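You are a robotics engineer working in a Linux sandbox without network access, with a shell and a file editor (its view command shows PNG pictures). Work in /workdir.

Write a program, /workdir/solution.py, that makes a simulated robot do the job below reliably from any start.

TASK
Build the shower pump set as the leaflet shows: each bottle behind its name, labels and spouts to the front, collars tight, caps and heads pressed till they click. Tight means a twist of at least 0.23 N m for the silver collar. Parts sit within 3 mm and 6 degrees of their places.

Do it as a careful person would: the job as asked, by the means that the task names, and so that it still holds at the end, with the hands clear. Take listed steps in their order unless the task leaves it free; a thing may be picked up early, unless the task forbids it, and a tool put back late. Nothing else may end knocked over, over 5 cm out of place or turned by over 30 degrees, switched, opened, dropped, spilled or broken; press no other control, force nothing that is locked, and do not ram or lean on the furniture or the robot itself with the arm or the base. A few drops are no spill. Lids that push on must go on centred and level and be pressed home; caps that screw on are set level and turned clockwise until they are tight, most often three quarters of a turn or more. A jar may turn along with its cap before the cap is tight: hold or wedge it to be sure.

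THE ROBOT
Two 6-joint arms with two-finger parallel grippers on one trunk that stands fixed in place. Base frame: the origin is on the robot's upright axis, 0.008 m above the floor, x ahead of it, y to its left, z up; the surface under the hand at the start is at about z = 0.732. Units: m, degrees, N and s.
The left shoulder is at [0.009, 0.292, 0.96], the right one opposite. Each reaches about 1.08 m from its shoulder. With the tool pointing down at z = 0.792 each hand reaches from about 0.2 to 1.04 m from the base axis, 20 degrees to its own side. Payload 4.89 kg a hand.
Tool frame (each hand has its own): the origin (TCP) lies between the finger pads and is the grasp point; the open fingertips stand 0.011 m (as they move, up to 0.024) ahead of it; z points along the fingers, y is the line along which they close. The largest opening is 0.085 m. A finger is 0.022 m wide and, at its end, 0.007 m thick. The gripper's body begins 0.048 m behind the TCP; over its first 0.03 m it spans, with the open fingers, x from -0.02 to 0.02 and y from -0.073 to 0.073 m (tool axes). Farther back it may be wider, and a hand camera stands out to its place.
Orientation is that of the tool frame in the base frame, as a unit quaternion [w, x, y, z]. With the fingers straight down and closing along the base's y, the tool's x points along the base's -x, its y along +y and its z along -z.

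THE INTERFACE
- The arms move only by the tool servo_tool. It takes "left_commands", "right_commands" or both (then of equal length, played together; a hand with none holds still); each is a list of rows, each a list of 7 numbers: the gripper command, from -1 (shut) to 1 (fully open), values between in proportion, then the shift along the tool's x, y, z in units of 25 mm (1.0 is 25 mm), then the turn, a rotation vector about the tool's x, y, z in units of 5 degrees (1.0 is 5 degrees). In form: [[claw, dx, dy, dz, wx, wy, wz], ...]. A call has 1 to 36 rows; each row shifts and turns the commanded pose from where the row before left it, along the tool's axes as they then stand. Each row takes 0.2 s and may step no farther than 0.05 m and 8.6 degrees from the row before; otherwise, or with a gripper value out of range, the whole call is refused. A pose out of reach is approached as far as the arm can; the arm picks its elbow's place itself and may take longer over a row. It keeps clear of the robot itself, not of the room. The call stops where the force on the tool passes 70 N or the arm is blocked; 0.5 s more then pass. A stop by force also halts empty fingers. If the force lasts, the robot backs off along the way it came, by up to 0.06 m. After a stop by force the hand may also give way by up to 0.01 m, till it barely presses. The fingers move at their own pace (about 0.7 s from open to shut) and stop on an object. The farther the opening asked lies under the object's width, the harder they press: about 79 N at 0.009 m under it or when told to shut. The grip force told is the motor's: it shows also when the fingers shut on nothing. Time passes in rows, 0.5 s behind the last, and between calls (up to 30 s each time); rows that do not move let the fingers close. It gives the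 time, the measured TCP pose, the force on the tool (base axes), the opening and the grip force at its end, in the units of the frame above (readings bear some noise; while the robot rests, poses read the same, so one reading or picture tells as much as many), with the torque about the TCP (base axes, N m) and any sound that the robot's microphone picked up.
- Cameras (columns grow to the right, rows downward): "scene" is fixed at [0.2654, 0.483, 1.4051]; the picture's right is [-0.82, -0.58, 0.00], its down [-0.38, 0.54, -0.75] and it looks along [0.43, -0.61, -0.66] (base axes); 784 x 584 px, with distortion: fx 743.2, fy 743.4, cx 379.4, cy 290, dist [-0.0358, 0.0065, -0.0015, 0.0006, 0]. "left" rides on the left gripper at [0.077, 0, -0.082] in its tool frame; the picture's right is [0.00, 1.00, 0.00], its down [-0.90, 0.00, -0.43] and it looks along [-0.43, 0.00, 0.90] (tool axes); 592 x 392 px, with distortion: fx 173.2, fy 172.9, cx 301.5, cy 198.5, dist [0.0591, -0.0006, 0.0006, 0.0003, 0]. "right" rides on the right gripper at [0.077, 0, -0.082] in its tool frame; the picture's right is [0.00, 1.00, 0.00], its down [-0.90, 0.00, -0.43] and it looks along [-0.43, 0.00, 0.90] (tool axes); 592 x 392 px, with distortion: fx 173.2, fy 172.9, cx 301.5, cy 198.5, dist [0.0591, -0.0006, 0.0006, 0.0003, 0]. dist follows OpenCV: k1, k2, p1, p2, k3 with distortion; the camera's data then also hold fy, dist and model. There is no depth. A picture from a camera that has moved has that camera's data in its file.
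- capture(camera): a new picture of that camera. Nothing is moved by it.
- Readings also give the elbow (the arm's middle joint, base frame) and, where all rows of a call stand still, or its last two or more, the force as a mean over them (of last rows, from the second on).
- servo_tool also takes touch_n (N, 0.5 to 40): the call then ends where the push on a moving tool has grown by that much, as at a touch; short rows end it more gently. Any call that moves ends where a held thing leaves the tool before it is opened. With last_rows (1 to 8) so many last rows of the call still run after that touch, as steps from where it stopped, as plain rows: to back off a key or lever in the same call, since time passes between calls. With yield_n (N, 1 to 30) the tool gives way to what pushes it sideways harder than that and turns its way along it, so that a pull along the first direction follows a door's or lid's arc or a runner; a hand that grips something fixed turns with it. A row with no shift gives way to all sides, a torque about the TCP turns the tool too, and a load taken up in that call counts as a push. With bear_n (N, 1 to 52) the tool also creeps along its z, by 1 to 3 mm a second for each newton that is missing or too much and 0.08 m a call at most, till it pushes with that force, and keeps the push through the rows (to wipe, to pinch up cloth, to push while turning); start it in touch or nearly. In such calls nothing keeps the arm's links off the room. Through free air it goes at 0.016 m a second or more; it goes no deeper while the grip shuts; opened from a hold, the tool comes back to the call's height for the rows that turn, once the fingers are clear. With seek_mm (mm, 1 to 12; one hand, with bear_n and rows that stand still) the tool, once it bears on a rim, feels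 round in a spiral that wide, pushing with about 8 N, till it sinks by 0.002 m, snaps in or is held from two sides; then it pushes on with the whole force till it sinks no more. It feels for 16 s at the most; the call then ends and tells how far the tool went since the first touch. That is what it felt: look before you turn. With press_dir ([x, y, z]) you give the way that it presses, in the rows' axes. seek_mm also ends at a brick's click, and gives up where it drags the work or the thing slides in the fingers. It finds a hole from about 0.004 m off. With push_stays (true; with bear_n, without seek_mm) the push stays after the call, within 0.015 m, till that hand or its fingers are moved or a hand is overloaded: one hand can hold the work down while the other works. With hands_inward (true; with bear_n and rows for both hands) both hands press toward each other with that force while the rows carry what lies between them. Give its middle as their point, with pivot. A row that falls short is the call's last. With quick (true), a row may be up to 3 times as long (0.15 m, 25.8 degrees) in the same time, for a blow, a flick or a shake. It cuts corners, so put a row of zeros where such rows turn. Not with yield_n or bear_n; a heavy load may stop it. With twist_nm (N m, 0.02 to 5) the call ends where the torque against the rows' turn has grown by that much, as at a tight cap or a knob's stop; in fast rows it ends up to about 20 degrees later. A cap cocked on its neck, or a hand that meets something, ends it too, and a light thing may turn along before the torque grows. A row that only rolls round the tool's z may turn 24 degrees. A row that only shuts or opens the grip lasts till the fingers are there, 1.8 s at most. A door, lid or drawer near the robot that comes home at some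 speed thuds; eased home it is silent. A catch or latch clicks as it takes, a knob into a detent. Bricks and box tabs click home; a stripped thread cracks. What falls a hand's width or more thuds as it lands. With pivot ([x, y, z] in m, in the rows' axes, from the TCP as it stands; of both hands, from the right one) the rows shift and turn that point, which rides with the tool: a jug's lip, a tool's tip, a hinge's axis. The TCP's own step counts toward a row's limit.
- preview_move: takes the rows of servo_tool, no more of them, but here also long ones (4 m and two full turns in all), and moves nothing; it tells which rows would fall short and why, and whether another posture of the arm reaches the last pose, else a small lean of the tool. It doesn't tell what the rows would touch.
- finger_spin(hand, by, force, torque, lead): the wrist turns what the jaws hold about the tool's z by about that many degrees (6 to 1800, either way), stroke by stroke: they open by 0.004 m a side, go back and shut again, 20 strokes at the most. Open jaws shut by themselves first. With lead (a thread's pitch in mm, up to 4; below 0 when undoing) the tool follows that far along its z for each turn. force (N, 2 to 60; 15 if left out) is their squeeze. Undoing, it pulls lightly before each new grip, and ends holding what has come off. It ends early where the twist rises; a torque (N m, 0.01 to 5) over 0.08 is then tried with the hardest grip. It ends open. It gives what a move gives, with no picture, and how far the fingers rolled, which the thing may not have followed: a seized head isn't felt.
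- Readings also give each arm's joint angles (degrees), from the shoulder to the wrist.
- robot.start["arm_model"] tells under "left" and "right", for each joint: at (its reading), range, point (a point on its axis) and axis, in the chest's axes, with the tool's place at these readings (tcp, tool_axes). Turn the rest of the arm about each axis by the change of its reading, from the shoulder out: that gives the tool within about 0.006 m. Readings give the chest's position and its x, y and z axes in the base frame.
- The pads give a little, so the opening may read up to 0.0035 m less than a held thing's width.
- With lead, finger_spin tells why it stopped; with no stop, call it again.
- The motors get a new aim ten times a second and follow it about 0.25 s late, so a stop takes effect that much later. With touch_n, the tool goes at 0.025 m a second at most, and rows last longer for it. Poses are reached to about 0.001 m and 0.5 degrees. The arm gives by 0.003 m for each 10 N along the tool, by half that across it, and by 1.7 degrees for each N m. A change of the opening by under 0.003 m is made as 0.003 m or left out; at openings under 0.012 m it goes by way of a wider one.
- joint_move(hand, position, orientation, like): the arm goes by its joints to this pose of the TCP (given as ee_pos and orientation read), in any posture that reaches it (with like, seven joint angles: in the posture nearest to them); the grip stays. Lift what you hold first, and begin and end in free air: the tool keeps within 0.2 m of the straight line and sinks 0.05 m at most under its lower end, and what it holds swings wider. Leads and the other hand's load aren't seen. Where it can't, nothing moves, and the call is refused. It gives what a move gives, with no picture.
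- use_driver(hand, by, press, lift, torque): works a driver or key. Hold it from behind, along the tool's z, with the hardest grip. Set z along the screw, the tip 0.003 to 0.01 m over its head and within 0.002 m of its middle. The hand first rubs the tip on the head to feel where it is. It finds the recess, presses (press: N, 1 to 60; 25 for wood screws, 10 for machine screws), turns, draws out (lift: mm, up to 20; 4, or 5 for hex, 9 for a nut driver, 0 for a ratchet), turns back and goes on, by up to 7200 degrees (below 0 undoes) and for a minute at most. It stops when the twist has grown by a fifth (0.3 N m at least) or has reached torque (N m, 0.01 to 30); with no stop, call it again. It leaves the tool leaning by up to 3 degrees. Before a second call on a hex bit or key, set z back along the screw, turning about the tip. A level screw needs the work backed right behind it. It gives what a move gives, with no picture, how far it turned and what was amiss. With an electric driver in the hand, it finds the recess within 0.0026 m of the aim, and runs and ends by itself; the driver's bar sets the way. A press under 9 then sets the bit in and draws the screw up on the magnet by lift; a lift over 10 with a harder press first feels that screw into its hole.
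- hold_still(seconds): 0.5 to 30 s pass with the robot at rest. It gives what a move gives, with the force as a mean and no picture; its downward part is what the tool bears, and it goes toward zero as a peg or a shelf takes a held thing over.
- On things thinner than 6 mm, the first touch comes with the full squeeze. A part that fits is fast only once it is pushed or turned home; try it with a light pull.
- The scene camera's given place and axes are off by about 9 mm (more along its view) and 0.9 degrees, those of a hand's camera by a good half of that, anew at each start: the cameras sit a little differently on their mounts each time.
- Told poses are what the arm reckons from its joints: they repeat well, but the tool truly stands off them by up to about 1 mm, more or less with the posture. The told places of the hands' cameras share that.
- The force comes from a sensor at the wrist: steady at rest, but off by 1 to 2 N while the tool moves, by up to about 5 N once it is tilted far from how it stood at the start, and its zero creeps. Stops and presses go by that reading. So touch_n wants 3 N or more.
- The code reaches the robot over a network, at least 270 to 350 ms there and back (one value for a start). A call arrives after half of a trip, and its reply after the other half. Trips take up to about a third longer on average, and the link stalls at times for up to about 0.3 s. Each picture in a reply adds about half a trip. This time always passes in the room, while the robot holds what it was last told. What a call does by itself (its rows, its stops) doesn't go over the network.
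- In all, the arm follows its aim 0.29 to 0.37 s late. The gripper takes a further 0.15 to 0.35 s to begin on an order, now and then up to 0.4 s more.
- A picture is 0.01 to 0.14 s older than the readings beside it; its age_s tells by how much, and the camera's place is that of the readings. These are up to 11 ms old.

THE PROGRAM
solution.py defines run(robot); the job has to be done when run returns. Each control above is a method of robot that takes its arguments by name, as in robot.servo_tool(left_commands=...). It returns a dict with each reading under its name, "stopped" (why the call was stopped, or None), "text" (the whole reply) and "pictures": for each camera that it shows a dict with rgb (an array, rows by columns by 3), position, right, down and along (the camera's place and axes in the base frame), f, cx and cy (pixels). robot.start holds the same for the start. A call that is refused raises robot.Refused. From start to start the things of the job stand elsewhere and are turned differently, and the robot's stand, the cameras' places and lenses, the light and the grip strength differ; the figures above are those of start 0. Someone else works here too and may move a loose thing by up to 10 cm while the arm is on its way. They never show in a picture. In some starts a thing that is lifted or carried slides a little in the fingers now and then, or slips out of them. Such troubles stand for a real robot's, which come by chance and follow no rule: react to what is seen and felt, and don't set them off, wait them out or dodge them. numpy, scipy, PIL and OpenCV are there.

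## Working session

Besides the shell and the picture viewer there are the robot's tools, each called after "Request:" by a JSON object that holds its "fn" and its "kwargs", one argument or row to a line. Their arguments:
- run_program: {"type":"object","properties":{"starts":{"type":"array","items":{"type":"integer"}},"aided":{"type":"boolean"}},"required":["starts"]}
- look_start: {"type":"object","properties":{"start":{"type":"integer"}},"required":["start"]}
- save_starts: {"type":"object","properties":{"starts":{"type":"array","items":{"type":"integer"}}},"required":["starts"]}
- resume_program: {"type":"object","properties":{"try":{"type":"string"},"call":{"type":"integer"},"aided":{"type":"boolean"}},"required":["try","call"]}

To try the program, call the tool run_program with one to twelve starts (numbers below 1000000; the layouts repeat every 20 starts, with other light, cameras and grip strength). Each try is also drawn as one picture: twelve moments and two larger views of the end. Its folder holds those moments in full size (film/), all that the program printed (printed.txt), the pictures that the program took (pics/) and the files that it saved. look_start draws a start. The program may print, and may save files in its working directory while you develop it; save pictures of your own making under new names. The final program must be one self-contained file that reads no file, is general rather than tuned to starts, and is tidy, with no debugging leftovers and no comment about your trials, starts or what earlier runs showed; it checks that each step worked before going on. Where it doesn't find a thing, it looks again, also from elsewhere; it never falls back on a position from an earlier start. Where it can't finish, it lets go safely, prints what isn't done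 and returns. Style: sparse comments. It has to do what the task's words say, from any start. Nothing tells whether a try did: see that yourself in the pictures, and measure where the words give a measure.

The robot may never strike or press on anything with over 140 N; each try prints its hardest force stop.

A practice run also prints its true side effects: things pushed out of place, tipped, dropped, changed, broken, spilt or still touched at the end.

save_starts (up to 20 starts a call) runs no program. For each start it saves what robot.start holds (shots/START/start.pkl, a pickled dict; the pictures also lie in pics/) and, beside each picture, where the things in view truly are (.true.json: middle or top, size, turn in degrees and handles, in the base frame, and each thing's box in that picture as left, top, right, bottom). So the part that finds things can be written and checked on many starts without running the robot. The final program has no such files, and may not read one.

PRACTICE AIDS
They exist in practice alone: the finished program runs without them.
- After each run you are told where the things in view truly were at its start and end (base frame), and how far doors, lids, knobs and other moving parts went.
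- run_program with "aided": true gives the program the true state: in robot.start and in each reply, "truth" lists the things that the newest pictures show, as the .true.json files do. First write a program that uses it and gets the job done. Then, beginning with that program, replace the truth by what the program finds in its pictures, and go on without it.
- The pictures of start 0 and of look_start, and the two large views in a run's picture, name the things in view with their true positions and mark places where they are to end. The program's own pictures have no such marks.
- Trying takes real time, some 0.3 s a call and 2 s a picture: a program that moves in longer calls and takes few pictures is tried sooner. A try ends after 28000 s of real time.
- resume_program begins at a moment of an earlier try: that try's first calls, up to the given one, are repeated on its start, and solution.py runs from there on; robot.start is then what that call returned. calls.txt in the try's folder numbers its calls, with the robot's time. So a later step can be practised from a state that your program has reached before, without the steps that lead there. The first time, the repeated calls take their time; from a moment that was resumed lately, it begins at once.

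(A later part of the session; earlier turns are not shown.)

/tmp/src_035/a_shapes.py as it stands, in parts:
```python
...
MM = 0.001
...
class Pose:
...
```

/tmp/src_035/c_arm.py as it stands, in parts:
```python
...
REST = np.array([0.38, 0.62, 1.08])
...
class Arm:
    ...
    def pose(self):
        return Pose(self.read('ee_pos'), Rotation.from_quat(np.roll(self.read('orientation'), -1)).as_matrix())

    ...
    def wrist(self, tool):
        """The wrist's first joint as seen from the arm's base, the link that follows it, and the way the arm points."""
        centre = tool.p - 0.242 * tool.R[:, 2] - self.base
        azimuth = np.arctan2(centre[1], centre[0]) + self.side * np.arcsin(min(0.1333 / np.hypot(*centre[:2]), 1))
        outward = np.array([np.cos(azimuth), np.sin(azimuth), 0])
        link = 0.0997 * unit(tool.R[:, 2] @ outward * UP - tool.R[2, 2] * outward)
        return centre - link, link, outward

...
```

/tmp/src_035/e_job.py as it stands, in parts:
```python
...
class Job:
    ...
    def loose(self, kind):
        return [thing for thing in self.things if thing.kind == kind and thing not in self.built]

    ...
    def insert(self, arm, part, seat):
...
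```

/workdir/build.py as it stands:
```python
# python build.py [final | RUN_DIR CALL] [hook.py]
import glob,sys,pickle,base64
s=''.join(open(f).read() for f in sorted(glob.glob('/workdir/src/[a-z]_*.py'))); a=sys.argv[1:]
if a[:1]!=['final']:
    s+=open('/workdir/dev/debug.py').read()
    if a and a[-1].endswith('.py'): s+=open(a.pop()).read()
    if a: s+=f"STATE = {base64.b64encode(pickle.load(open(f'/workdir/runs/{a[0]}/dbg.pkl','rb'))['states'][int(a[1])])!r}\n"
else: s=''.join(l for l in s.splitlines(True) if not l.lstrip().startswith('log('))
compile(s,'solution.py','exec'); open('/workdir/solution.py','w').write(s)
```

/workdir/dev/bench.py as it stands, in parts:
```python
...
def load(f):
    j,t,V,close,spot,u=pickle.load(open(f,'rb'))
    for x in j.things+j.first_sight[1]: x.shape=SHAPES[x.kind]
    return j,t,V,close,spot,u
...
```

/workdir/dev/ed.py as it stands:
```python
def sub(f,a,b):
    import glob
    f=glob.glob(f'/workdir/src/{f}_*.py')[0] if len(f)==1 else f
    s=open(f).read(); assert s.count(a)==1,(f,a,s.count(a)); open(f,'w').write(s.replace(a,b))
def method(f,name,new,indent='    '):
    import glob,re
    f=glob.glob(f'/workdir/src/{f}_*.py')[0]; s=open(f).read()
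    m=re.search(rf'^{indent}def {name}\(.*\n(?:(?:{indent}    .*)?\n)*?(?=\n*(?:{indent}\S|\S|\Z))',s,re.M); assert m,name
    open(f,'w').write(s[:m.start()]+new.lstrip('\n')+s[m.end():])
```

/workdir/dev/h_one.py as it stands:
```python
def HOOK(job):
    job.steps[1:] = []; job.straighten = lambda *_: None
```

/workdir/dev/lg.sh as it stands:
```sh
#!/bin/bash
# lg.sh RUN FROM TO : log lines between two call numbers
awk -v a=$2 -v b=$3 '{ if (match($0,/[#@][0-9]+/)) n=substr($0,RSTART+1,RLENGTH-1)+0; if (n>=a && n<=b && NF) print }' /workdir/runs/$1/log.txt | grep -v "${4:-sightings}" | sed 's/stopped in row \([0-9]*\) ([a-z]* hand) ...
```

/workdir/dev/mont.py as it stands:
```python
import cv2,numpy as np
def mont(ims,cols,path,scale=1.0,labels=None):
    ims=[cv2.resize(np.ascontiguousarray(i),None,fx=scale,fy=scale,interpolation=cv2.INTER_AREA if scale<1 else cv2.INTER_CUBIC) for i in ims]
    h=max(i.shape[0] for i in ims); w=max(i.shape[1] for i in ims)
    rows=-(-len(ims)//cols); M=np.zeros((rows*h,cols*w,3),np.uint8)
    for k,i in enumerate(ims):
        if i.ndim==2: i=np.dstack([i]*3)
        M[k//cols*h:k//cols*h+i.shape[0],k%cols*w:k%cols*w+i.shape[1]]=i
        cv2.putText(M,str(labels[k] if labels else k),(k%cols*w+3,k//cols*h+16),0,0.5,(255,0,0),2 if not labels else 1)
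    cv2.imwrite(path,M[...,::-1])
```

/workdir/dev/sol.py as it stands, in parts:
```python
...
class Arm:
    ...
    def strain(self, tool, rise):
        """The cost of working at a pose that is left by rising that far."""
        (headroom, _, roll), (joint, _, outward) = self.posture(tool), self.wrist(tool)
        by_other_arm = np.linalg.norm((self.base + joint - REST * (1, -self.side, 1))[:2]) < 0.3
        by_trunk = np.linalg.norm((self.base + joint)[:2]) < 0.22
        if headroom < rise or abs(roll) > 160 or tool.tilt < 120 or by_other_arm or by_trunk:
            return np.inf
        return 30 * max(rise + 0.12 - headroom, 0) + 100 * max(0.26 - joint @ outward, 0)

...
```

Request:
{"fn": "resume_program", "kwargs": {
  "try": "034_start126",
  "call": 587,
  "aided": true
}}

```text
start 126: the program ran to its end; ended at 1948 s after 113 calls; force stops 1, the hardest at 70 N; side effects: none; picture: runs/035_start126/film.png
truly, at the start (base frame, m): pump stand middle [0.796, -0.121, 0.82], turned 179.0 degrees; black drip tray middle [0.591, -0.103, 0.759], turned 101.0 degrees; drip grate middle [0.59, -0.319, 0.762], turned -63.0 degrees; shampoo refill bottle middle [0.886, 0.315, 0.814], turned -56.0 degrees; white pump middle [0.802, -0.298, 0.843], turned -98.0 degrees; conditioner refill bottle middle [0.906, 0.076, 0.814], turned -111.0 degrees; white pump middle [0.796, -0.345, 0.843], turned -98.0 degrees; body wash refill bottle middle [0.914, 0.19, 0.814], turned -79.0 degrees; white pump middle [0.789, -0.391, 0.843], turned -98.0 degrees; bamboo top plate middle [0.616, 0.222, 0.755], turned -106.0 degrees; silver collar middle [0.817, 0.001, 0.758], turned 155.0 degrees; black pump head middle [0.733, -0.226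, 0.76], turned -97.0 degrees; silver collar middle [0.722, 0.186, 0.758], turned -107.0 degrees; black pump head middle [0.708, -0.289, 0.76], turned -94.0 degrees; silver collar middle [0.784, 0.158, 0.758], turned 154.0 degrees; black pump head middle [0.704, -0.345, 0.76], turned -94.0 degrees
truly, at the end (base frame, m): pump stand middle [0.62, -0.055, 0.82], turned 179.0 degrees; black drip tray middle [0.621, -0.017, 0.773], turned -1.0 degrees; drip grate middle [0.621, -0.017, 0.781], turned -1.0 degrees; shampoo refill bottle middle [0.685, -0.091, 0.829], turned 179.0 degrees; white pump middle [0.684, -0.091, 0.856], turned 89.0 degrees; conditioner refill bottle middle [0.619, -0.089, 0.829], turned 179.0 degrees; white pump middle [0.555, -0.089, 0.856], turned 174.0 degrees; body wash refill bottle middle [0.555, -0.089, 0.829], turned 178.0 degrees; white pump middle [0.619, -0.089, 0.856], turned 92.0 degrees; bamboo top plate middle [0.619, -0.089, 0.873], turned 179.0 degrees; silver collar middle [0.685, -0.091, 0.891], turned 92.0 degrees; black pump head middle [0.556, -0.07, 0.933], turned 178.0 degrees; silver collar middle [0.619, -0.089, 0.891], turned 60.0 degrees; black pump head middle [0.685, -0.073, 0.933], turned 178.0 degrees; silver collar middle [0.555, -0.089, 0.891], turned -23.0 degrees; black pump head middle [0.619, -0.071, 0.933], turned 178.0 degrees
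@37 ('head', 2) Trying again: a pose was out of reach.
@52 ('head', 2) Trying again: a pose was out of reach.
```

```bash
cd /workdir && dev/lg.sh 035_start126 0 120 'sightings\|fit' | cut -c1-170
```

```text
== install @0 head 2
right @0 head 824.7 -228.7 761.5 y28 t90
pick @0 right head 824.7 -228.7 761.5 y28 t90 [-15.9 6.8 11.7 y-115 t95]
#1 t1592 r travel n28 g32 -> 834.5 -237.7 922.5 y10.4 F 0.5 0.2 -0.3 T 0.02 gap 29.9/0  
#3 t1594 r go n2 g32 -> 834.4 -236.5 922.5 y11.5 F 0.9 0.2 0.1 T -0.01 gap 29.9/0  
#4 t1601 r feel n29 g32 -> 834.8 -236.4 778.7 y11.5 F 1.0 0.0 0.0 T -0.02 gap 29.9/0  
#6 t1603 r grip n1 g16 -> 834.8 -236.3 779.0 y11.5 F 1.0 -0.3 -0.2 T -0.04 gap 21.1/29  
set_down @6 right [520.1 -265.2 761.5 y-17 t90]
#7 t1612 r travel n36 g16 -> 520.4 -277.1 805.4 y-34.1 F 0.1 -0.5 -0.2 T -0.01 gap 20.7/29  
#8 t1614 r travel n1 g16 -> 520.4 -277.1 797.6 y-34.1 F 0.4 0.2 0.3 T 0.0 gap 20.7/29  
#10 t1616 r go n2 g16 -> 521.5 -278.2 792.7 y-34.7 F 0.2 0.1 0.4 T 0.0 gap 20.7/29  
#11 t1617 r feel n2 g16 -> 520.7 -277.3 786.9 y-34.7 F 0.3 -0.5 0.8 T -0.02 gap 20.7/29  
#12 t1619 r feel n6 g16 -> 520.8 -277.1 779.2 y-34.6 F 0.7 -0.7 1.0 T -0.02 gap 20.7/29 STOP6 touch
release @12 right
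#13 t1621 r grip n1 g30 -> 520.7 -277.0 779.2 y-34.6 F 0.7 -0.5 0.2 T -0.01 gap 29.9/0  
#14 t1623 r go n3 g30 -> 520.7 -277.3 818.0 y-34.6 F 0.6 -0.5 -0.1 T -0.02 gap 29.9/0  
locate @14 head 520.1 -265.2 761.5 y-17 t90
#15 t1627 r travel n17 g60 -> 501.0 -270.3 990.2 y-79.7 F 0.1 0.0 -0.8 T -0.02 gap 59.8/0  
#17 t1632 r travel n18 g60 -> 500.1 -270.7 990.1 y-0.2 F 0.5 -0.1 -0.2 T -0.02 gap 59.8/0  
#19 t1638 r travel n17 g60 -> 500.3 -269.5 990.2 y80.2 F 0.4 -0.5 -0.1 T -0.01 gap 59.8/0  
#21 t1662 r travel n36 g60 -> 501.1 -263.8 907.2 y-79.9 F 0.6 0.0 -0.6 T -0.01 gap 59.8/0  
#22 t1663 r travel n2 g60 -> 501.1 -263.8 907.2 y-79.8 F 0.4 0.0 -0.5 T -0.01 gap 59.8/0  
#24 t1668 r travel n17 g60 -> 501.8 -263.1 906.4 y-0.2 F 0.6 -0.3 0.0 T 0.03 gap 59.8/0  
#26 t1673 r travel n17 g60 -> 501.8 -263.0 907.3 y79.9 F 0.4 0.3 -0.8 T -0.01 gap 59.8/0  
LOCATE head 0.74 at [ 522. -265.  762.] best 0.76 tilt 90 at [ 522. -265.  762.] views [16, 18, 20, 23, 25, 27]
right @27 head 522.2 -265.4 761.5 y-35 t90
pick @27 left head 522.2 -265.4 761.5 y-35 t90 [-15.2 -15.7 23.5 y-9 t125]
#28 t1683 r park n22 g60 -> 381.2 -619.8 1080.3 y0.1 F 0.3 0.1 -0.4 T -0.01 gap 59.8/0  
#29 t1692 l travel n36 g71 -> 465.7 -43.1 942.6 y42.4 F 1.6 -3.0 -0.7 T 0.23 gap 71.1/0  
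#30 t1695 l travel n11 g71 -> 495.8 -273.4 920.1 y55.3 F 1.6 -3.5 -0.6 T 0.34 gap 71.1/0  
#32 t1700 l go n16 g71 -> 493.8 -274.1 812.6 y54.8 F 2.1 -3.9 -0.3 T 0.4 gap 71.1/0  
#33 t1703 l feel n8 g71 -> 494.0 -274.3 774.2 y54.8 F 2.1 -3.9 -0.3 T 0.41 gap 71.1/0  
#35 t1706 l grip n1 g54 -> 493.9 -274.5 774.5 y54.9 F 2.5 -3.7 2.6 T 0.36 gap 59.2/23  
set_down @35 left [494.1 -252.9 750.2 y19 t0]
#36 t1715 l travel n36 g54 -> 486.4 -273.3 808.5 y-130.3 F 0.8 -2.7 -1.1 T 0.36 gap 59.2/22  
#37 t1717 l travel n13 g54 -> 486.5 -273.2 808.6 y-131.5 F 0.9 -2.1 -0.9 T 0.3 gap 59.2/23  
TEXT t: 1716.6 left_ee_pos: [0.4865, -0.2732, 0.8086] left_orientation: [0.104, 0.791, 0.455, 0.396] left_contact_force: [0.9, -2.1, -0.9] left_ft_tor
TROUBLE ('head', 2) a pose was out of reach
set_down @37 left [521.8 -265.5 761.5 y-37 t90]
#38 t1725 l travel n36 g54 -> 492.6 -274.0 795.6 y53.3 F 2.0 -4.1 -1.0 T 0.4 gap 59.2/23  
#39 t1727 l travel n4 g54 -> 492.9 -274.0 794.5 y54.9 F 1.9 -3.4 -0.6 T 0.35 gap 59.2/23  
#41 t1729 l go n2 g54 -> 492.7 -274.1 789.6 y54.5 F 1.8 -3.3 -0.5 T 0.35 gap 59.2/23  
#42 t1730 l feel n2 g54 -> 492.9 -275.4 782.2 y54.5 F 1.4 -3.7 -0.3 T 0.35 gap 59.2/23  
#43 t1733 l feel n6 g54 -> 493.3 -274.5 774.7 y54.6 F 1.9 -3.6 0.2 T 0.37 gap 59.2/23 STOP6 touch
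release @43 left
#44 t1734 l grip n1 g69 -> 493.3 -274.5 774.8 y54.6 F 2.0 -3.5 -0.2 T 0.37 gap 69.4/0  
#45 t1736 l go n3 g69 -> 493.1 -274.3 812.6 y54.5 F 1.5 -3.3 -0.6 T 0.3 gap 69.4/0  
== install @45 head 2
right @45 head 521.8 -265.5 761.5 y-37 t90
pick @45 left head 521.8 -265.5 761.5 y-37 t90 [-15.2 -15.7 23.5 y-9 t125]
#46 t1740 l travel n13 g71 -> 494.2 -273.5 920.4 y53.7 F 1.9 -3.7 -1.0 T 0.36 gap 72.1/0  
#48 t1744 l go n14 g71 -> 493.4 -274.1 812.0 y54.8 F 1.9 -3.6 -0.6 T 0.37 gap 72.1/0  
#49 t1747 l feel n8 g71 -> 493.5 -274.9 773.6 y54.8 F 1.7 -3.8 0.0 T 0.36 gap 72.1/0  
#51 t1750 l grip n1 g54 -> 493.5 -275.0 774.0 y54.8 F 1.7 -3.3 0.0 T 0.34 gap 59.2/23  
set_down @51 left [494.5 -252.7 750.2 y17 t0]
#52 t1760 l travel n36 g54 -> 486.5 -273.4 809.7 y-128.5 F 1.1 -1.9 -1.1 T 0.27 gap 59.2/23  
TEXT t: 1759.9 left_ee_pos: [0.4865, -0.2734, 0.8097] left_orientation: [0.118, 0.778, 0.477, 0.391] left_contact_force: [1.1, -1.9, -1.1] left_ft_tor
TROUBLE ('head', 2) a pose was out of reach
set_down @52 left [521.7 -265.3 761.5 y-37 t90]
#53 t1768 l travel n36 g54 -> 492.2 -273.8 793.9 y54.8 F 1.9 -3.5 -0.3 T 0.38 gap 59.2/23  
#54 t1770 l travel n3 g54 -> 492.1 -273.9 794.0 y54.8 F 1.7 -3.4 -0.1 T 0.36 gap 59.2/23  
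#56 t1772 l go n2 g54 -> 492.0 -276.0 788.4 y54.7 F 1.7 -3.5 -0.1 T 0.34 gap 59.2/23  
#57 t1773 l feel n2 g54 -> 493.3 -274.3 781.7 y54.2 F 1.5 -3.6 0.1 T 0.34 gap 59.2/23  
#58 t1776 l feel n6 g54 -> 492.2 -275.6 774.0 y54.1 F 1.9 -3.5 0.6 T 0.37 gap 59.2/23 STOP6 touch
release @58 left
#59 t1777 l grip n1 g69 -> 492.2 -275.5 774.0 y54.2 F 1.6 -3.4 -0.4 T 0.35 gap 69.4/0  
#60 t1779 l go n3 g69 -> 492.4 -275.0 812.6 y54.6 F 1.3 -3.6 -0.8 T 0.29 gap 69.4/0  
== install @60 head 2
right @60 head 521.7 -265.3 761.5 y-37 t90
pick @60 right head 521.7 -265.3 761.5 y-37 t90 [-15.2 -15.7 23.5 y-9 t125]
#61 t1788 l park n33 g69 -> 381.3 620.6 1077.2 y-0.1 F 0.4 -0.3 0.6 T 0.0 gap 69.4/0  
#62 t1796 r travel n35 g71 -> 493.3 -274.1 920.3 y53.1 F -0.6 -1.2 -0.1 T 0.0 gap 71.1/0  
#64 t1800 r go n14 g71 -> 493.2 -275.7 811.8 y54.0 F -0.9 -1.0 0.1 T 0.0 gap 71.1/0  
#65 t1803 r feel n8 g71 -> 492.6 -275.3 773.3 y54.6 F -0.7 -1.0 0.3 T 0.04 gap 71.1/0  
#67 t1805 r grip n1 g54 -> 492.6 -275.4 773.4 y54.6 F -0.8 -1.0 0.3 T 0.04 gap 59.2/29  
set_down @67 right [508.4 -253.9 750.2 y-28 t0]
#68 t1813 r travel n31 g54 -> 487.7 -260.3 793.9 y142.8 F -0.3 0.9 -1.3 T -0.06 gap 59.2/28  
#70 t1815 r go n2 g54 -> 488.0 -261.3 789.0 y142.8 F 0.4 1.4 -0.6 T -0.14 gap 59.2/28  
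#71 t1816 r feel n2 g54 -> 487.8 -260.1 782.6 y142.8 F -0.1 0.5 -0.6 T 0.0 gap 59.2/28  
#72 t1819 r feel n7 g54 -> 487.9 -260.5 774.4 y142.8 F 0.2 1.1 0.5 T -0.04 gap 59.2/28 STOP7 touch
release @72 right
#73 t1820 r grip n1 g69 -> 487.8 -260.5 774.4 y142.8 F -0.2 1.5 -1.2 T -0.09 gap 69.4/0  
#74 t1822 r go n3 g69 -> 487.6 -260.4 810.3 y142.9 F 0.0 1.0 -0.8 T -0.1 gap 69.4/0  
locate @74 head 508.4 -253.9 750.2 y-28 t0
#75 t1830 r travel n36 g60 -> 499.6 -269.0 990.1 y-55.4 F 0.5 0.7 -0.1 T -0.04 gap 59.8/0  
#76 t1833 r travel n6 g60 -> 501.0 -269.6 989.9 y-79.7 F 0.3 0.3 0.1 T 0.01 gap 59.8/0  
#78 t1838 r travel n17 g60 -> 500.2 -270.2 991.2 y-0.1 F 0.5 0.6 -0.6 T -0.02 gap 59.8/0  
#80 t1843 r travel n17 g60 -> 500.4 -270.3 989.7 y79.8 F 0.0 0.4 -0.3 T -0.01 gap 59.8/0  
#82 t1868 r travel n36 g60 -> 500.2 -269.8 907.2 y-79.9 F 0.4 0.6 -0.5 T 0.0 gap 59.8/0  
#83 t1869 r travel n2 g60 -> 500.2 -269.8 907.2 y-79.7 F 0.3 0.2 -0.9 T 0.0 gap 59.8/0  
#85 t1874 r travel n17 g60 -> 500.3 -269.6 907.4 y-0.2 F 0.4 0.5 -0.3 T 0.0 gap 59.8/0  
#87 t1879 r travel n17 g60 -> 499.9 -270.6 906.6 y80.3 F 0.1 0.2 -1.0 T -0.01 gap 59.8/0  
LOCATE head 0.77 at [ 508. -254.  750.] best 0.78 tilt 0 at [ 508. -254.  750.] views [77, 79, 81, 84, 86, 88]
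pick @88 left head 508.5 -253.9 750.2 y-29 t0 [0.0 0.0 27.9 y-90 t180]
#89 t1890 r park n22 g60 -> 377.9 -619.4 1079.9 y0.0 F 0.5 0.5 -0.6 T -0.03 gap 59.8/0  
#90 t1899 l travel n36 g32 -> 480.0 -61.5 934.0 y47.8 F 0.3 0.1 0.5 T -0.01 gap 32.0/0  
#91 t1902 l travel n9 g32 -> 509.4 -254.0 918.8 y61.3 F 0.1 0.0 0.4 T -0.01 gap 32.0/0  
#93 t1906 l go n16 g32 -> 508.2 -253.3 814.4 y61.8 F 0.0 0.2 0.8 T 0.0 gap 32.0/0  
#94 t1909 l feel n8 g32 -> 507.9 -252.8 778.3 y61.8 F 0.2 0.1 0.4 T 0.01 gap 32.0/0  
#96 t1911 l grip n1 g13 -> 507.9 -252.8 778.5 y61.8 F 0.0 0.1 0.8 T 0.01 gap 22.8/33  
insert @96 left head 507.8 -252.9 750.2 y-29 t0 [64.2 35.2 179.2 y0 t0]
#97 t1920 l travel n36 g13 -> 555.5 -87.4 980.0 y-90.8 F 0.5 -0.1 0.5 T -0.01 gap 22.8/33  
#98 t1921 l travel n2 g13 -> 555.5 -87.4 980.0 y-90.6 F 0.4 -0.1 0.7 T -0.01 gap 22.8/33  
#100 t1923 l go n2 g13 -> 554.2 -88.4 971.9 y-92.1 F 0.2 0.0 0.3 T 0.0 gap 22.8/32  
#102 t1925 l align n1 g13 -> 554.2 -88.6 970.9 y-92.1 F 0.2 0.0 0.6 T 0.0 gap 22.8/33  
#103 t1928 l feel n7 g13 -> 554.2 -88.3 958.5 y-92.1 F 0.1 0.0 0.8 T 0.0 gap 22.8/33 STOP7 touch
#104 t1929 l push n3 g13 -> 554.4 -88.4 958.4 y-92.1 F -0.4 0.7 7.9 T -0.01 gap 22.8/33  
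#105 t1931 l push n3 g13 -> 554.6 -88.8 956.5 y-92.1 F -1.6 1.3 11.5 T 0.0 gap 22.8/33  
#106 t1932 l push n3 g13 -> 554.5 -89.0 955.8 y-92.1 F -1.0 2.6 19.1 T 0.0 gap 22.8/33  
#107 t1934 l push n3 g13 -> 554.6 -89.2 954.6 y-92.1 F -1.4 3.2 25.4 T 0.01 gap 22.8/34  
#108 t1936 l push n3 g13 -> 554.8 -89.5 950.4 y-92.1 F -2.4 2.6 24.7 T 0.01 gap 22.8/33  snap
#109 t1937 l push n2 g13 -> 554.8 -89.4 950.4 y-92.1 F -0.4 1.1 10.5 T 0.01 gap 22.8/34  
PUSH head 24 True
release @109 left
#110 t1939 l grip n1 g30 -> 554.7 -89.4 950.4 y-92.1 F 0.3 0.1 0.6 T 0.0 gap 30.9/0  
#111 t1941 l go n3 g30 -> 553.9 -88.6 980.6 y-92.1 F 0.5 0.2 0.5 T -0.01 gap 30.9/0  
inspect @111 left head 555.2 -89.5 921.9 y179 t0 [64.2 35.2 172.5 y0 t0]
OFF head -0.7 1.6 0.0 -0.4
#113 t1948 l park n26 g30 -> 381.1 619.6 1082.3 y-0.1 F 0.3 -0.4 0.0 T -0.01 gap 30.9/0  
cpu 51
```

```bash
cd /workdir && grep TEXT runs/035_start126/log.txt | cut -c1-700; grep -n "^ *3[67]\b" runs/035_start126/calls.txt | cut -c1-600 | head; grep -l "out of reach" runs/0[23]*/log.txt
```

```text
TEXT t: 1716.6 left_ee_pos: [0.4865, -0.2732, 0.8086] left_orientation: [0.104, 0.791, 0.455, 0.396] left_contact_force: [0.9, -2.1, -0.9] left_ft_torque: [0.25, 0.05, 0.3] left_finger_gap: 0.0592 left_finger_force: 22.7 left_joint angles: [61.4, 58.5, 0.0, 68.9, 142.0, 136.6, -65.1] left_elbow: [0.228, 0.0991, 1.1819] left hand out of reach, approached as far as the arm can: row 1 (row 1: the arm would meet the other arm; short by 0.001 m and 4.0 degrees) right_ee_pos: [0.3812, -0.6196, 1.0802] right_orientation: [0.0, -0.001, 1.0, 0.0] right_contact_force: [-0.4, 0.4, -0.1] right_ft_torque: [-0.0
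TEXT t: 1759.9 left_ee_pos: [0.4865, -0.2734, 0.8097] left_orientation: [0.118, 0.778, 0.477, 0.391] left_contact_force: [1.1, -1.9, -1.1] left_ft_torque: [0.26, 0.04, 0.27] left_finger_gap: 0.0592 left_finger_force: 22.9 left_joint angles: [61.3, 58.4, 0.0, 69.1, 142.5, 136.4, -62.2] left_elbow: [0.227, 0.0991, 1.1832] left hand out of reach, approached as far as the arm can: row 36 (row 36: the arm would meet the other arm; short by 0.0 m and 3.0 degrees) right_ee_pos: [0.3812, -0.6197, 1.0802] right_orientation: [0.0, -0.001, 1.0, 0.0] right_contact_force: [-0.2, 0.7, 0.1] right_ft_torque: [-0.0
36:36 106.1 s servo_tool
37:37 106.5 s capture
runs/022_start50/log.txt
runs/025_start108/log.txt
runs/027_start128/log.txt
runs/027_start135/log.txt
runs/034_start128/log.txt
runs/035_start126/log.txt
```

```bash
cd /workdir && cat dev/load.py | head -30; cat dev/cases.py; python - <<'E'
import sys; sys.path.insert(0,'dev')
from load import *
START=pickle.load(open('shots/0/start.pkl','rb')); START.pop('pictures')
a=Arm(None,'left',dict(START)); print(a.base)
T=Pose([0.4865,-0.2732,0.8086],Rotation.from_quat(np.roll([0.104,0.791,0.455,0.396],-1)).as_matrix())
j,l,o=a.wrist(T); print(a.base+j, a.base+j+l, np.linalg.norm((a.base+j-a.base*(1,-1,1))[:2]))
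E
grep -h TEXT runs/022_start50/log.txt runs/025_start108/log.txt runs/027_start128/log.txt runs/027_start135/log.txt runs/034_start128/log.txt | sed 's/left_contact.*left_elbow//' | cut -c1-400
```

```text
import glob,pickle,sys,types,numpy as np,cv2,time
sys.path.insert(0,'/workdir/dev')
from mont import mont
src=''.join(open(f).read() for f in sorted(glob.glob('/workdir/src/[a-z]_*.py')))
open('/workdir/dev/sol.py','w').write(src)
import sol
from sol import *
sol.log=lambda *a:None
STARTS=list(range(20,40))
def pics(s): return pickle.load(open(glob.glob(f'/workdir/runs/01[57]_start{s}/pics.pkl')[0],'rb'))
def views(P,mounts=None,gap=.085):
    mounts=mounts or {h:np.zeros(6) for h in SIDES}
    V=[View(p,mounts[p['cam']],Pose(*p['pose']),p.get('gap',gap)) for p in P]
    for v,p in zip(V,P): v.hand=p['cam']
    return V,mounts
KIND={'pump stand':'stand','black drip tray':'tray','drip grate':'grate','white pump':'pump','bamboo top plate':'plate','silver collar':'collar','black pump head':'head','post cap':'cap'}
def true_things(P):
    T=[]
    for p in P:
        for t in p['truth']:
            if 'centre' in t and not any(u['name']==t['name'] and np.linalg.norm(np.subtract(u['centre'],t['centre']))<.004 for u in T): T.append(t)
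    return T
def as_things(T,s=None):
    st=[t for t in T if t['name']=='pump stand']
    if s is None: s=(st[0]['size'][0]+st[0]['size'][1])/.382
    out=[]
    for t in T:
        k='bottle' if 'bottle' in t['name'] else KIND.get(t['name'])
        if not k: continue
        R=turn(t['yaw']); p=np.array([*t['centre'][:2],t['foot_top_z'][0]])
# the looks that followed each drop, as test cases
from dbg import *
import re,os
START=pickle.load(open('shots/0/start.pkl','rb')); START.pop('pictures')
def job(R,n):
    T,B,d=state(R,n); j=Job(types.SimpleNamespace(start=START)); j.things,j.built,j.stand,j.steps,j.table,j.scale,j.first_sight,j.edge=T,B,B[0],d['steps'],d['table'],d['scale'],d['first'],Pose(*d['edge']); return j
def cases(name):
    R=Run(name); ns=[v['n'] for v in R.d['views']]; seen=set(); log=open(f'runs/{name}/log.txt').read()
    for m in re.finditer(r'^ locate @(\d+) (\w+) (\S+) (\S+) (\S+).*\n((?:(?! locate|==).*\n)*)',log,re.M):
        n,k=int(m[1]),m[2]; spot=np.array([float(m[i]) for i in(3,4,5)])*MM
        if (k,m[3]) in seen: continue
        seen.add((k,m[3])); j=job(R,n); w=re.findall(rf'^ pick @\d+ \w+ {k} (\S+) (\S+)',log[log.rindex('== install',0,m.start()):],re.M)
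        if not w: continue
        was=np.array([float(x) for x in w[0]])*MM
        t=min(j.loose(k) or [j.stand],key=lambda t:np.linalg.norm(t.pose.p[:2]-was)); t.lost=True
        V=[R.view(x) for x in [x for x in ns if x>n][:3]]
        if not V: continue
        truth=[u for v in V for u in (R.d['truth'].get(v.n) or []) if 'centre' in u]
        yield R,n,j,t,V,spot,truth
[0.06   0.42   0.9601]
[ 0.26585735 -0.23587531  0.94434896] [ 0.31204986 -0.32057533  0.96949353] 0.2761868019657102
TEXT t: 592.1 left_ee_pos: [0.4078, -0.2695, 0.9007] left_orientation: [-0.001, 0.935, -0.004, 0.353] : [0.18, 0.158, 1.272] left hand out of reach, approached as far as the arm can: row 19 (row 19: the arm would meet the other arm; short by 0.004 m and 4.0 degrees) right_ee_pos: [0.3803, -0.6195, 1.0806] right_orientation: [0.001, -0.002, 1.0, -0.002] right_contact_force: [-0.3, -0.6, 0.1] right_
TEXT t: 614.2 left_ee_pos: [0.4277, -0.2685, 0.7814] left_orientation: [0.273, 0.672, 0.657, 0.205] : [0.217, 0.1199, 1.2169] left hand out of reach, approached as far as the arm can: row 17 (row 17: the arm would meet the other arm; short by 0.0 m and 4.0 degrees) right_ee_pos: [0.3799, -0.6201, 1.0799] right_orientation: [0.001, -0.001, 1.0, -0.001] right_contact_force: [0.5, -0.2, 0.1] right_ft
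TEXT t: 648.1 left_ee_pos: [0.4298, -0.2333, 0.7878] left_orientation: [-0.053, 0.742, 0.562, 0.361] : [0.222, 0.0971, 1.1828] left hand out of reach, approached as far as the arm can: row 24 (row 24: the arm would meet the other arm; short by 0.001 m and 3.0 degrees) right_ee_pos: [0.3799, -0.6201, 1.0799] right_orientation: [0.001, -0.001, 1.0, -0.001] right_contact_force: [0.1, 0.0, 0.1] right_
TEXT t: 1515.5 left_ee_pos: [0.3786, 0.6202, 1.0784] left_orientation: [0.002, -0.001, 1.0, -0.002] : [-0.017, 0.305, 1.3619] right_ee_pos: [0.3208, 0.1759, 0.8135] right_orientation: [-0.08, 0.881, -0.336, 0.324] right_contact_force: [-0.3, -0.5, 0.4] right_ft_torque: [0.03, 0.07, 0.01] right_finger_gap: 0.0503 right_finger_force: 45.7 right_joint angles: [67.5, 39.3, 0.0, 102.5, 154.0, 127.3, -7
TEXT t: 2085.4 left_ee_pos: [0.3809, 0.6201, 1.0802] left_orientation: [-0.004, -0.003, 1.0, 0.0] : [-0.0159, 0.3091, 1.363] right_ee_pos: [0.3475, 0.0353, 0.7817] right_orientation: [-0.022, 0.887, 0.042, 0.46] right_contact_force: [0.2, 1.7, 0.2] right_ft_torque: [-0.09, 0.06, -0.2] right_finger_gap: 0.066 right_finger_force: 0.0 right_joint angles: [60.8, 47.2, 0.0, 127.6, 213.7, 132.3, -140.2]
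TEXT t: 2117.5 left_ee_pos: [0.348, 0.0357, 0.7712] left_orientation: [-0.02, 0.886, 0.042, 0.462] : [0.218, 0.1498, 1.248] left hand out of reach, approached as far as the arm can: row 5 (row 5: the arm would meet the robot's body; short by 0.005 m and 0.0 degrees) right_ee_pos: [0.3788, -0.6197, 1.0809] right_orientation: [-0.001, 0.0, 1.0, -0.001] right_contact_force: [-0.4, 0.1, 0.6] right_ft_
TEXT t: 2128.1 left_ee_pos: [0.3478, 0.0361, 0.7707] left_orientation: [-0.021, 0.886, 0.043, 0.462] : [0.218, 0.1499, 1.248] left hand out of reach, approached as far as the arm can: row 5 (row 5: the arm would meet the robot's body; short by 0.004 m and 0.0 degrees) right_ee_pos: [0.3788, -0.6197, 1.0809] right_orientation: [-0.001, 0.0, 1.0, -0.001] right_contact_force: [-0.7, 0.1, 0.4] right_f
TEXT t: 2138.8 left_ee_pos: [0.3473, 0.0356, 0.7707] left_orientation: [-0.022, 0.887, 0.038, 0.46] : [0.218, 0.1511, 1.2491] left hand out of reach, approached as far as the arm can: row 5 (row 5: the arm would meet the robot's body; short by 0.004 m and 0.0 degrees) right_ee_pos: [0.3788, -0.6197, 1.081] right_orientation: [-0.001, 0.0, 1.0, -0.001] right_contact_force: [-0.6, 0.3, 0.5] right_ft
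```

```bash
cd /workdir && python - <<'E'
import sys; sys.path.insert(0,'dev')
from ed import *
sub('c', """        by_other_arm = np.linalg.norm((self.base + joint - REST * (1, -self.side, 1))[:2]) < 0.3
        by_trunk = np.linalg.norm((self.base + joint)[:2]) < 0.22
        if headroom < rise or abs(roll) > 160 or tool.tilt < 120 or by_other_arm or by_trunk:
""", """        to_other_arm = min(np.linalg.norm((self.base + joint - p)[:2]) for p in (self.base * (1, -1, 1), REST * (1, -self.side, 1)))
        to_trunk = np.linalg.norm((self.base + joint)[:2])
        if headroom < rise or abs(roll) > 160 or tool.tilt < 120 or to_other_arm < 0.305 or to_trunk < 0.22:
""")
E
grep "== install\|TROUBLE" runs/034_start128/log.txt | tail -12; python build.py 034_start128 732 dev/h_one.py && echo ok
```

```text
== install @663 head 0
== install @683 head 1
TROUBLE ('head', 1) the part slipped out
== install @711 head 1
== install @732 head 2
TROUBLE ('head', 2) a pose was out of reach
== install @736 head 2
TROUBLE ('head', 2) a pose was out of reach
== install @743 head 2
TROUBLE ('head', 2) a pose was out of reach
== install @747 head 2
TROUBLE ('head', 2) a pose was out of reach
ok
```

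Request:
{"fn": "resume_program", "kwargs": {
  "try": "034_start128",
  "call": 732,
  "aided": true
}}

```text
start 128: the program ran to its end; ended at 2307 s after 76 calls; force stops 0; side effects: none; picture: runs/036_start128/film.png
truly, at the start (base frame, m): pump stand middle [0.74, -0.079, 0.795], turned -97.0 degrees; black drip tray middle [0.55, -0.096, 0.739], turned 18.0 degrees; drip grate middle [0.42, -0.229, 0.742], turned 2.0 degrees; shampoo refill bottle middle [0.799, 0.263, 0.79], turned -80.0 degrees; white pump middle [0.747, -0.274, 0.817], turned -96.0 degrees; conditioner refill bottle middle [0.747, 0.084, 0.79], turned -6.0 degrees; white pump middle [0.742, -0.317, 0.817], turned -96.0 degrees; body wash refill bottle middle [0.83, 0.186, 0.79], turned 166.0 degrees; white pump middle [0.738, -0.36, 0.817], turned -96.0 degrees; bamboo top plate middle [0.604, 0.149, 0.735], turned -102.0 degrees; silver collar middle [0.681, 0.089, 0.738], turned -84.0 degrees; black pump head middle [0.573, -0.195, 0.74], turned -124.0 degrees; silver collar middle [0.769, 0.186, 0.738], turned -27.0 degrees; black pump head middle [0.65, -0.245, 0.74], turned -57.0 degrees; silver collar middle [0.694, 0.218, 0.738], turned 57.0 degrees; black pump head middle [0.63, -0.378, 0.74], turned -176.0 degrees
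truly, at the end (base frame, m): pump stand middle [0.439, 0.006, 0.795], turned -96.0 degrees; black drip tray middle [0.405, 0.008, 0.754], turned 84.0 degrees; drip grate middle [0.406, 0.009, 0.762], turned -95.0 degrees; shampoo refill bottle middle [0.478, 0.062, 0.803], turned -97.0 degrees; white pump middle [0.478, 0.061, 0.828], turned 141.0 degrees; conditioner refill bottle middle [0.471, 0.003, 0.803], turned -96.0 degrees; white pump middle [0.471, 0.003, 0.828], turned 175.0 degrees; body wash refill bottle middle [0.466, -0.057, 0.803], turned -97.0 degrees; white pump middle [0.466, -0.057, 0.828], turned 170.0 degrees; bamboo top plate middle [0.472, 0.002, 0.845], turned -96.0 degrees; silver collar middle [0.478, 0.062, 0.861], turned 72.0 degrees; black pump head middle [0.461, 0.063, 0.899], turned -96.0 degrees; silver collar middle [0.471, 0.003, 0.861], turned 125.0 degrees; black pump head middle [0.454, 0.004, 0.899], turned -96.0 degrees; silver collar middle [0.466, -0.057, 0.861], turned -163.0 degrees; black pump head middle [0.449, -0.055, 0.899], turned -95.0 degrees
```

```bash
cd /workdir && grep "== install\|TROUBLE\|LOCATE" runs/034_start137/log.txt | tail -12 | cut -c1-140; python build.py 034_start137 285 dev/h_one.py && echo ok
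```

```text
  LOCATE pump 0.34 at [778. 124. 876.] best 0.31 tilt 86 at [594. 191. 757.] views [407, 409, 411, 419, 421, 423]
  LOCATE pump 0.34 at [895.  61. 792.] best 0.31 tilt 86 at [594. 191. 757.] views [407, 409, 411, 425, 427, 429]
  LOCATE pump 0.28 at [626. 189. 757.] best 0.31 tilt 86 at [594. 191. 757.] views [407, 409, 411, 431, 433, 435]
  LOCATE pump 0.31 at [594. 193. 757.] best 0.31 tilt 86 at [594. 191. 757.] views [457, 459, 461]
== install @461 pump 2
TROUBLE ('pump', 2) the hand met something on its way to the pump
  LOCATE pump 0.35 at [687.  86. 778.] best 0.30 tilt 86 at [628. 189. 757.] views [468, 470, 472, 474, 476, 478]
  LOCATE pump 0.31 at [675.  62. 792.] best 0.30 tilt 85 at [628. 189. 757.] views [468, 470, 472, 480, 482, 484]
  LOCATE pump 0.28 at [629. 190. 757.] best 0.30 tilt 85 at [628. 189. 757.] views [468, 470, 472, 486, 488, 490]
  LOCATE pump 0.28 at [604. 180. 757.] best 0.31 tilt 85 at [628. 190. 757.] views [512, 514, 516]
== install @516 pump 2
TROUBLE ('pump', 2) the pump was not gripped
ok
```

Request:
{"fn": "resume_program", "kwargs": {
  "try": "034_start137",
  "call": 285,
  "aided": true
}}

```text
start 137: the program ran to its end; ended at 913 s after 49 calls; force stops 0; side effects: none; picture: runs/037_start137/film.png
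truly, at the start (base frame, m): pump stand middle [0.724, -0.068, 0.811], turned -100.0 degrees; black drip tray middle [0.452, -0.178, 0.755], turned -105.0 degrees; drip grate middle [0.584, -0.12, 0.758], turned -87.0 degrees; shampoo refill bottle middle [0.74, 0.327, 0.806], turned 110.0 degrees; white pump middle [0.758, -0.261, 0.833], turned -96.0 degrees; conditioner refill bottle middle [0.789, 0.131, 0.806], turned -118.0 degrees; white pump middle [0.753, -0.304, 0.833], turned -96.0 degrees; body wash refill bottle middle [0.71, 0.182, 0.806], turned -84.0 degrees; white pump middle [0.749, -0.347, 0.833], turned -96.0 degrees; bamboo top plate middle [0.483, 0.113, 0.751], turned -110.0 degrees; silver collar middle [0.592, 0.024, 0.754], turned -86.0 degrees; black pump head middle [0.647, -0.24, 0.756], turned -87.0 degrees; silver collar middle [0.582, 0.184, 0.754], turned -81.0 degrees; black pump head middle [0.589, -0.313, 0.756], turned -107.0 degrees; silver collar middle [0.662, 0.239, 0.754], turned -84.0 degrees; black pump head middle [0.66, -0.376, 0.756], turned 131.0 degrees
truly, at the end (base frame, m): pump stand middle [0.697, -0.022, 0.811], turned -115.0 degrees; black drip tray middle [0.666, -0.006, 0.768], turned -115.0 degrees; drip grate middle [0.665, -0.005, 0.775], turned 65.0 degrees; shampoo refill bottle middle [0.752, 0.019, 0.819], turned -115.0 degrees; white pump middle [0.702, -0.089, 0.844], turned -15.0 degrees; conditioner refill bottle middle [0.727, -0.035, 0.819], turned -116.0 degrees; white pump middle [0.752, 0.019, 0.844], turned 157.0 degrees; body wash refill bottle middle [0.702, -0.089, 0.819], turned -116.0 degrees; white pump middle [0.726, -0.035, 0.844], turned 155.0 degrees; bamboo top plate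 middle [0.726, -0.035, 0.86], turned -115.0 degrees; silver collar middle [0.592, 0.024, 0.754], turned -86.0 degrees; black pump head middle [0.647, -0.24, 0.756], turned -87.0 degrees; silver collar middle [0.58, 0.186, 0.754], turned -83.0 degrees; black pump head middle [0.589, -0.313, 0.756], turned -107.0 degrees; silver collar middle [0.662, 0.239, 0.754], turned -84.0 degrees; black pump head middle [0.66, -0.376, 0.756], turned 131.0 degrees
```

```bash
cd /workdir && grep "== install\|TROUBLE\|LOCATE\| pick\| right\|OFF" runs/037_start137/log.txt | cut -c1-140; grep "== install\|TROUBLE\|LOCATE" runs/034_start135/log.txt | tail -12 | cut -c1-140;  grep "== install\|TROUBLE\|LOCATE" runs/034_start134/log.txt | tail -12 | cut -c1-140; cat dev/h_small.py
```

```text
== install @0 pump 2
 right @0 pump 624.8 186.7 757.2 y-67 t86
 pick @0 left pump 624.8 186.7 757.2 y-67 t86 [0.0 16.6 -19.8 y90 t94]
  LOCATE pump 0.51 at [ 454. -121.  757.] best 0.51 tilt 86 at [ 454. -121.  757.] views [19, 21, 23, 25, 27, 29]
 pick @29 left pump 454.4 -120.9 757.2 y157 t85 [0.0 16.1 30.3 y90 t130]
  OFF pump 0.6 -0.5 -0.0 -0.3
  LOCATE pump 0.31 at [ 553. -276.  773.] best 0.27 None views [356, 358, 360, 368, 370, 372]
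  LOCATE pump 0.28 at [ 823. -409.  881.] best 0.27 None views [356, 358, 360, 374, 376, 378]
  LOCATE pump 0.28 at [ 793. -409.  881.] best 0.27 None views [356, 358, 360, 380, 382, 384]
  LOCATE pump 0.32 at [ 554. -276.  773.] best 0.27 tilt 86 at [ 555. -236.  789.] views [406, 408, 410, 412, 414, 416]
  LOCATE pump 0.28 at [ 823. -409.  881.] best 0.27 tilt 86 at [ 555. -236.  789.] views [406, 408, 410, 418, 420, 422]
== install @441 pump 0
== install @465 pump 1
== install @483 pump 2
  LOCATE pump 0.28 at [ 788. -220.  881.] best 0.29 tilt 100 at [ 924. -368.  783.] views [490, 492, 494, 496, 498, 500]
TROUBLE ('pump', 2) the pump has moved
== install @520 pump 2
TROUBLE ('pump', 2) the pump was not found
TROUBLE ('head', 0) the part slipped out
  LOCATE head 0.59 at [ 719. -342.  747.] best 0.61 tilt 0 at [ 720. -343.  747.] views [681, 683, 685, 687, 689, 691]
== install @691 head 0
== install @713 head 1
  LOCATE head 0.75 at [725. -36. 747.] best 0.77 tilt 0 at [725. -36. 747.] views [733, 735, 737, 740, 742, 744]
== install @764 head 2
  LOCATE head 0.35 at [ 553. -264.  785.] best 0.35 tilt 74 at [ 519. -277.  784.] views [770, 772, 774, 776, 778, 780]
TROUBLE ('head', 2) the head was not gripped
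  LOCATE head 0.30 at [ 508. -276.  785.] best 0.25 tilt 90 at [ 543. -287.  791.] views [811, 813, 815, 817, 819, 821]
  LOCATE head 0.30 at [ 552. -288.  794.] best 0.28 tilt 90 at [ 521. -270.  785.] views [811, 813, 815, 823, 825, 827]
== install @846 head 2
TROUBLE ('head', 2) the hand met something on its way to the head
FIRSTS=(0,); CHANCE=dict(stand=.7,cap=.3,pump=.35,collar=.25,head=.25); SPAN=(5,36); DROPS=[]
def HOOK(s):
    global JOB, RNG, FIRST
    JOB=s; RNG=np.random.default_rng(int(abs(sum(s.readings['left_ee_pos'])+sum(s.readings['right_ee_pos']))*1e5)+int(np.asarray(s.robot.start['pictures']['scene']['rgb']).sum() if s.robot.start.get('pictures',{}).get('scene') else 0)); FIRST=RNG.choice(FIRSTS); log('FIRST',FIRST)
_servo=Arm.servo
def servo(a,rows,**lim):
    if not a.load: a.left=None
    elif getattr(a,'left',None) is None: a.left=int(RNG.integers(*(SPAN if a.load[0].kind!='stand' else (4,16)))) if RNG.random()<CHANCE.get(a.load[0].kind,0) and DROPS.count(a.load[0].kind)<1 and 17-len(JOB.steps)>=FIRST else 10**6
    if a.load and sys._getframe(1).f_code.co_name in ('travel','go','feel'):
        if a.left<len(rows):
            DROPS.append(a.load[0].kind); k=a.left; keep=a.opening; a.opening=width(a.load[0])+.005; g=a.row()[0]; t=a.load[0]
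            try: _servo(a,rows[:k]+[[g]+r[1:] for r in rows[k:k+3]],**lim)
            finally: log('DROP',t.kind,mm(t.pose.p),'rel',mm(JOB.stand.to_local(t.pose.p)))
            t.lost,a.load=True,[]
            raise Mishap('the part slipped out')
        a.left-=len(rows)
    return _servo(a,rows,**lim)
Arm.servo=servo
```

```bash
cd /workdir && dev/lg.sh 034_start135 300 320 'sightings\|fit' | cut -c1-150
```

```text
#300 t709 l push n3 g10 -> 504.6 -43.2 898.4 y168.7 F -1.1 -0.9 17.0 T -0.01 gap 19.5/77  
#301 t710 l push n3 g10 -> 504.8 -43.4 898.3 y168.7 F -2.7 0.5 26.1 T -0.01 gap 19.5/77  
#302 t712 l push n3 g10 -> 504.8 -43.6 898.2 y168.6 F -4.7 2.2 34.5 T -0.01 gap 19.5/77  
#303 t713 l push n3 g10 -> 504.6 -43.5 897.7 y168.5 F -6.7 3.3 43.8 T -0.04 gap 19.5/78  snap
#304 t715 l push n2 g10 -> 504.6 -43.5 897.7 y168.5 F -1.3 -1.3 14.6 T -0.03 gap 19.5/77  
PUSH cap 43 True
release @304 left
#305 t717 l grip n1 g27 -> 504.6 -43.5 897.7 y168.5 F 0.6 0.5 0.0 T 0.0 gap 27.3/0  
#306 t719 l go n3 g27 -> 504.1 -42.6 926.5 y168.6 F 0.4 1.1 -1.2 T -0.01 gap 27.3/0  
inspect @306 left cap 504.8 -43.6 869.2 y169 t0 [114.9 35.5 129.5 y90 t0]
OFF cap -0.0 0.0 -0.0 -0.0
== install @307 pump 0
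pick @307 right pump 783.0 -356.8 870.2 y88 t0 [0.0 0.0 33.4 y180 t180]
#308 t728 l park n36 g27 -> 382.3 621.1 1077.9 y-0.2 F 0.7 0.3 -1.0 T 0.01 gap 27.3/1  
#309 t736 r travel n33 g25 -> 783.0 -355.2 953.0 y88.1 F -0.6 0.3 -0.4 T 0.02 gap 24.6/1  
#311 t738 r go n2 g25 -> 783.1 -356.9 953.0 y88.1 F 0.1 0.8 0.3 T 0.01 gap 24.6/0  
#312 t741 r feel n10 g25 -> 782.7 -355.9 903.9 y88.1 F 0.1 0.8 0.1 T 0.02 gap 24.6/0  
#314 t743 r grip n1 g11 -> 782.9 -356.0 904.1 y88.1 F 0.1 1.2 0.7 T 0.02 gap 14.4/26  
insert @314 right pump 782.9 -356.7 870.2 y88 t0 [-64.8 35.5 143.6 y90 t0]
#315 t747 r travel n12 g20 -> 736.0 -335.2 1038.6 y99.9 F -0.3 0.6 0.0 T 0.01 gap 19.1/0  
DROP pump 736.4 -336.0 1004.7 rel -120.8 -240.4 253.0
TROUBLE ('pump', 0) the part slipped out
locate @315 pump 736.4 -336.0 1004.7 y100 t1
#316 t756 r travel n36 g60 -> 736.6 -334.9 979.3 y-79.6 F 0.3 0.2 -0.3 T 0.01 gap 60.5/0  
#317 t757 r travel n2 g60 -> 736.6 -334.9 979.3 y-79.5 F 0.1 0.4 0.1 T 0.01 gap 60.5/0  
#319 t762 r travel n17 g60 -> 736.0 -335.7 978.6 y-0.3 F 0.3 0.6 1.0 T 0.01 gap 60.5/0  
```

```bash
cd /workdir && cat > dev/h_lost.py <<'E'
LOST = ('pump', (783, -357), (736.4, -336, 1004.7))
def HOOK(job):
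    job.steps[1:] = []; job.straighten = lambda *_: None
    kind, was, last = LOST
    t = min(job.loose(kind), key=lambda t: np.linalg.norm(t.pose.p[:2] - np.multiply(was, MM)))
    t.pose = Pose(np.multiply(last, MM), t.pose.R); t.lost = True
E
python build.py 034_start135 307 dev/h_lost.py && echo ok
```

```text
ok
```

Request:
{"fn": "resume_program", "kwargs": {
  "try": "034_start135",
  "call": 315,
  "aided": true
}}

```text
start 135: the program ran to its end; ended at 1081 s after 82 calls; force stops 0; side effects: none; picture: runs/038_start135/film.png
truly, at the start (base frame, m): pump stand middle [0.795, -0.164, 0.81], turned 79.0 degrees; black drip tray middle [0.549, -0.075, 0.748], turned 163.0 degrees; drip grate middle [0.499, -0.246, 0.752], turned 35.0 degrees; shampoo refill bottle middle [0.828, 0.204, 0.804], turned 77.0 degrees; white pump middle [0.783, -0.356, 0.834], turned -92.0 degrees; conditioner refill bottle middle [0.846, 0.022, 0.804], turned -121.0 degrees; white pump middle [0.782, -0.403, 0.834], turned -92.0 degrees; body wash refill bottle middle [0.825, 0.106, 0.804], turned -66.0 degrees; white pump middle [0.78, -0.45, 0.834], turned -92.0 degrees; bamboo top plate middle [0.461, 0.122, 0.745], turned -139.0 degrees; silver collar middle [0.724, 0.042, 0.748], turned 175.0 degrees; black pump head middle [0.636, -0.2, 0.75], turned -44.0 degrees; silver collar middle [0.622, 0.044, 0.748], turned -98.0 degrees; black pump head middle [0.685, -0.342, 0.75], turned -74.0 degrees; silver collar middle [0.624, 0.112, 0.748], turned -95.0 degrees; black pump head middle [0.533, -0.426, 0.75], turned -61.0 degrees
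truly, at the end (base frame, m): pump stand middle [0.516, -0.163, 0.81], turned 78.0 degrees; black drip tray middle [0.552, -0.17, 0.763], turned -102.0 degrees; drip grate middle [0.551, -0.168, 0.771], turned 78.0 degrees; shampoo refill bottle middle [0.468, -0.22, 0.819], turned 79.0 degrees; conditioner refill bottle middle [0.482, -0.156, 0.819], turned 79.0 degrees; white pump middle [0.468, -0.22, 0.846], turned -10.0 degrees; body wash refill bottle middle [0.494, -0.093, 0.819], turned 80.0 degrees; white pump middle [0.78, -0.45, 0.834], turned -92.0 degrees; bamboo top plate middle [0.481, -0.156, 0.864], turned 78.0 degrees; silver collar middle [0.724, 0.042, 0.748], turned 175.0 degrees; black pump head middle [0.636, -0.2, 0.75], turned -44.0 degrees; silver collar middle [0.622, 0.044, 0.748], turned -98.0 degrees; black pump head middle [0.685, -0.342, 0.75], turned -74.0 degrees; silver collar middle [0.624, 0.112, 0.748], turned -95.0 degrees; black pump head middle [0.533, -0.426, 0.75], turned -61.0 degrees; post cap middle [0.505, -0.044, 0.88], turned 42.0 degrees
```

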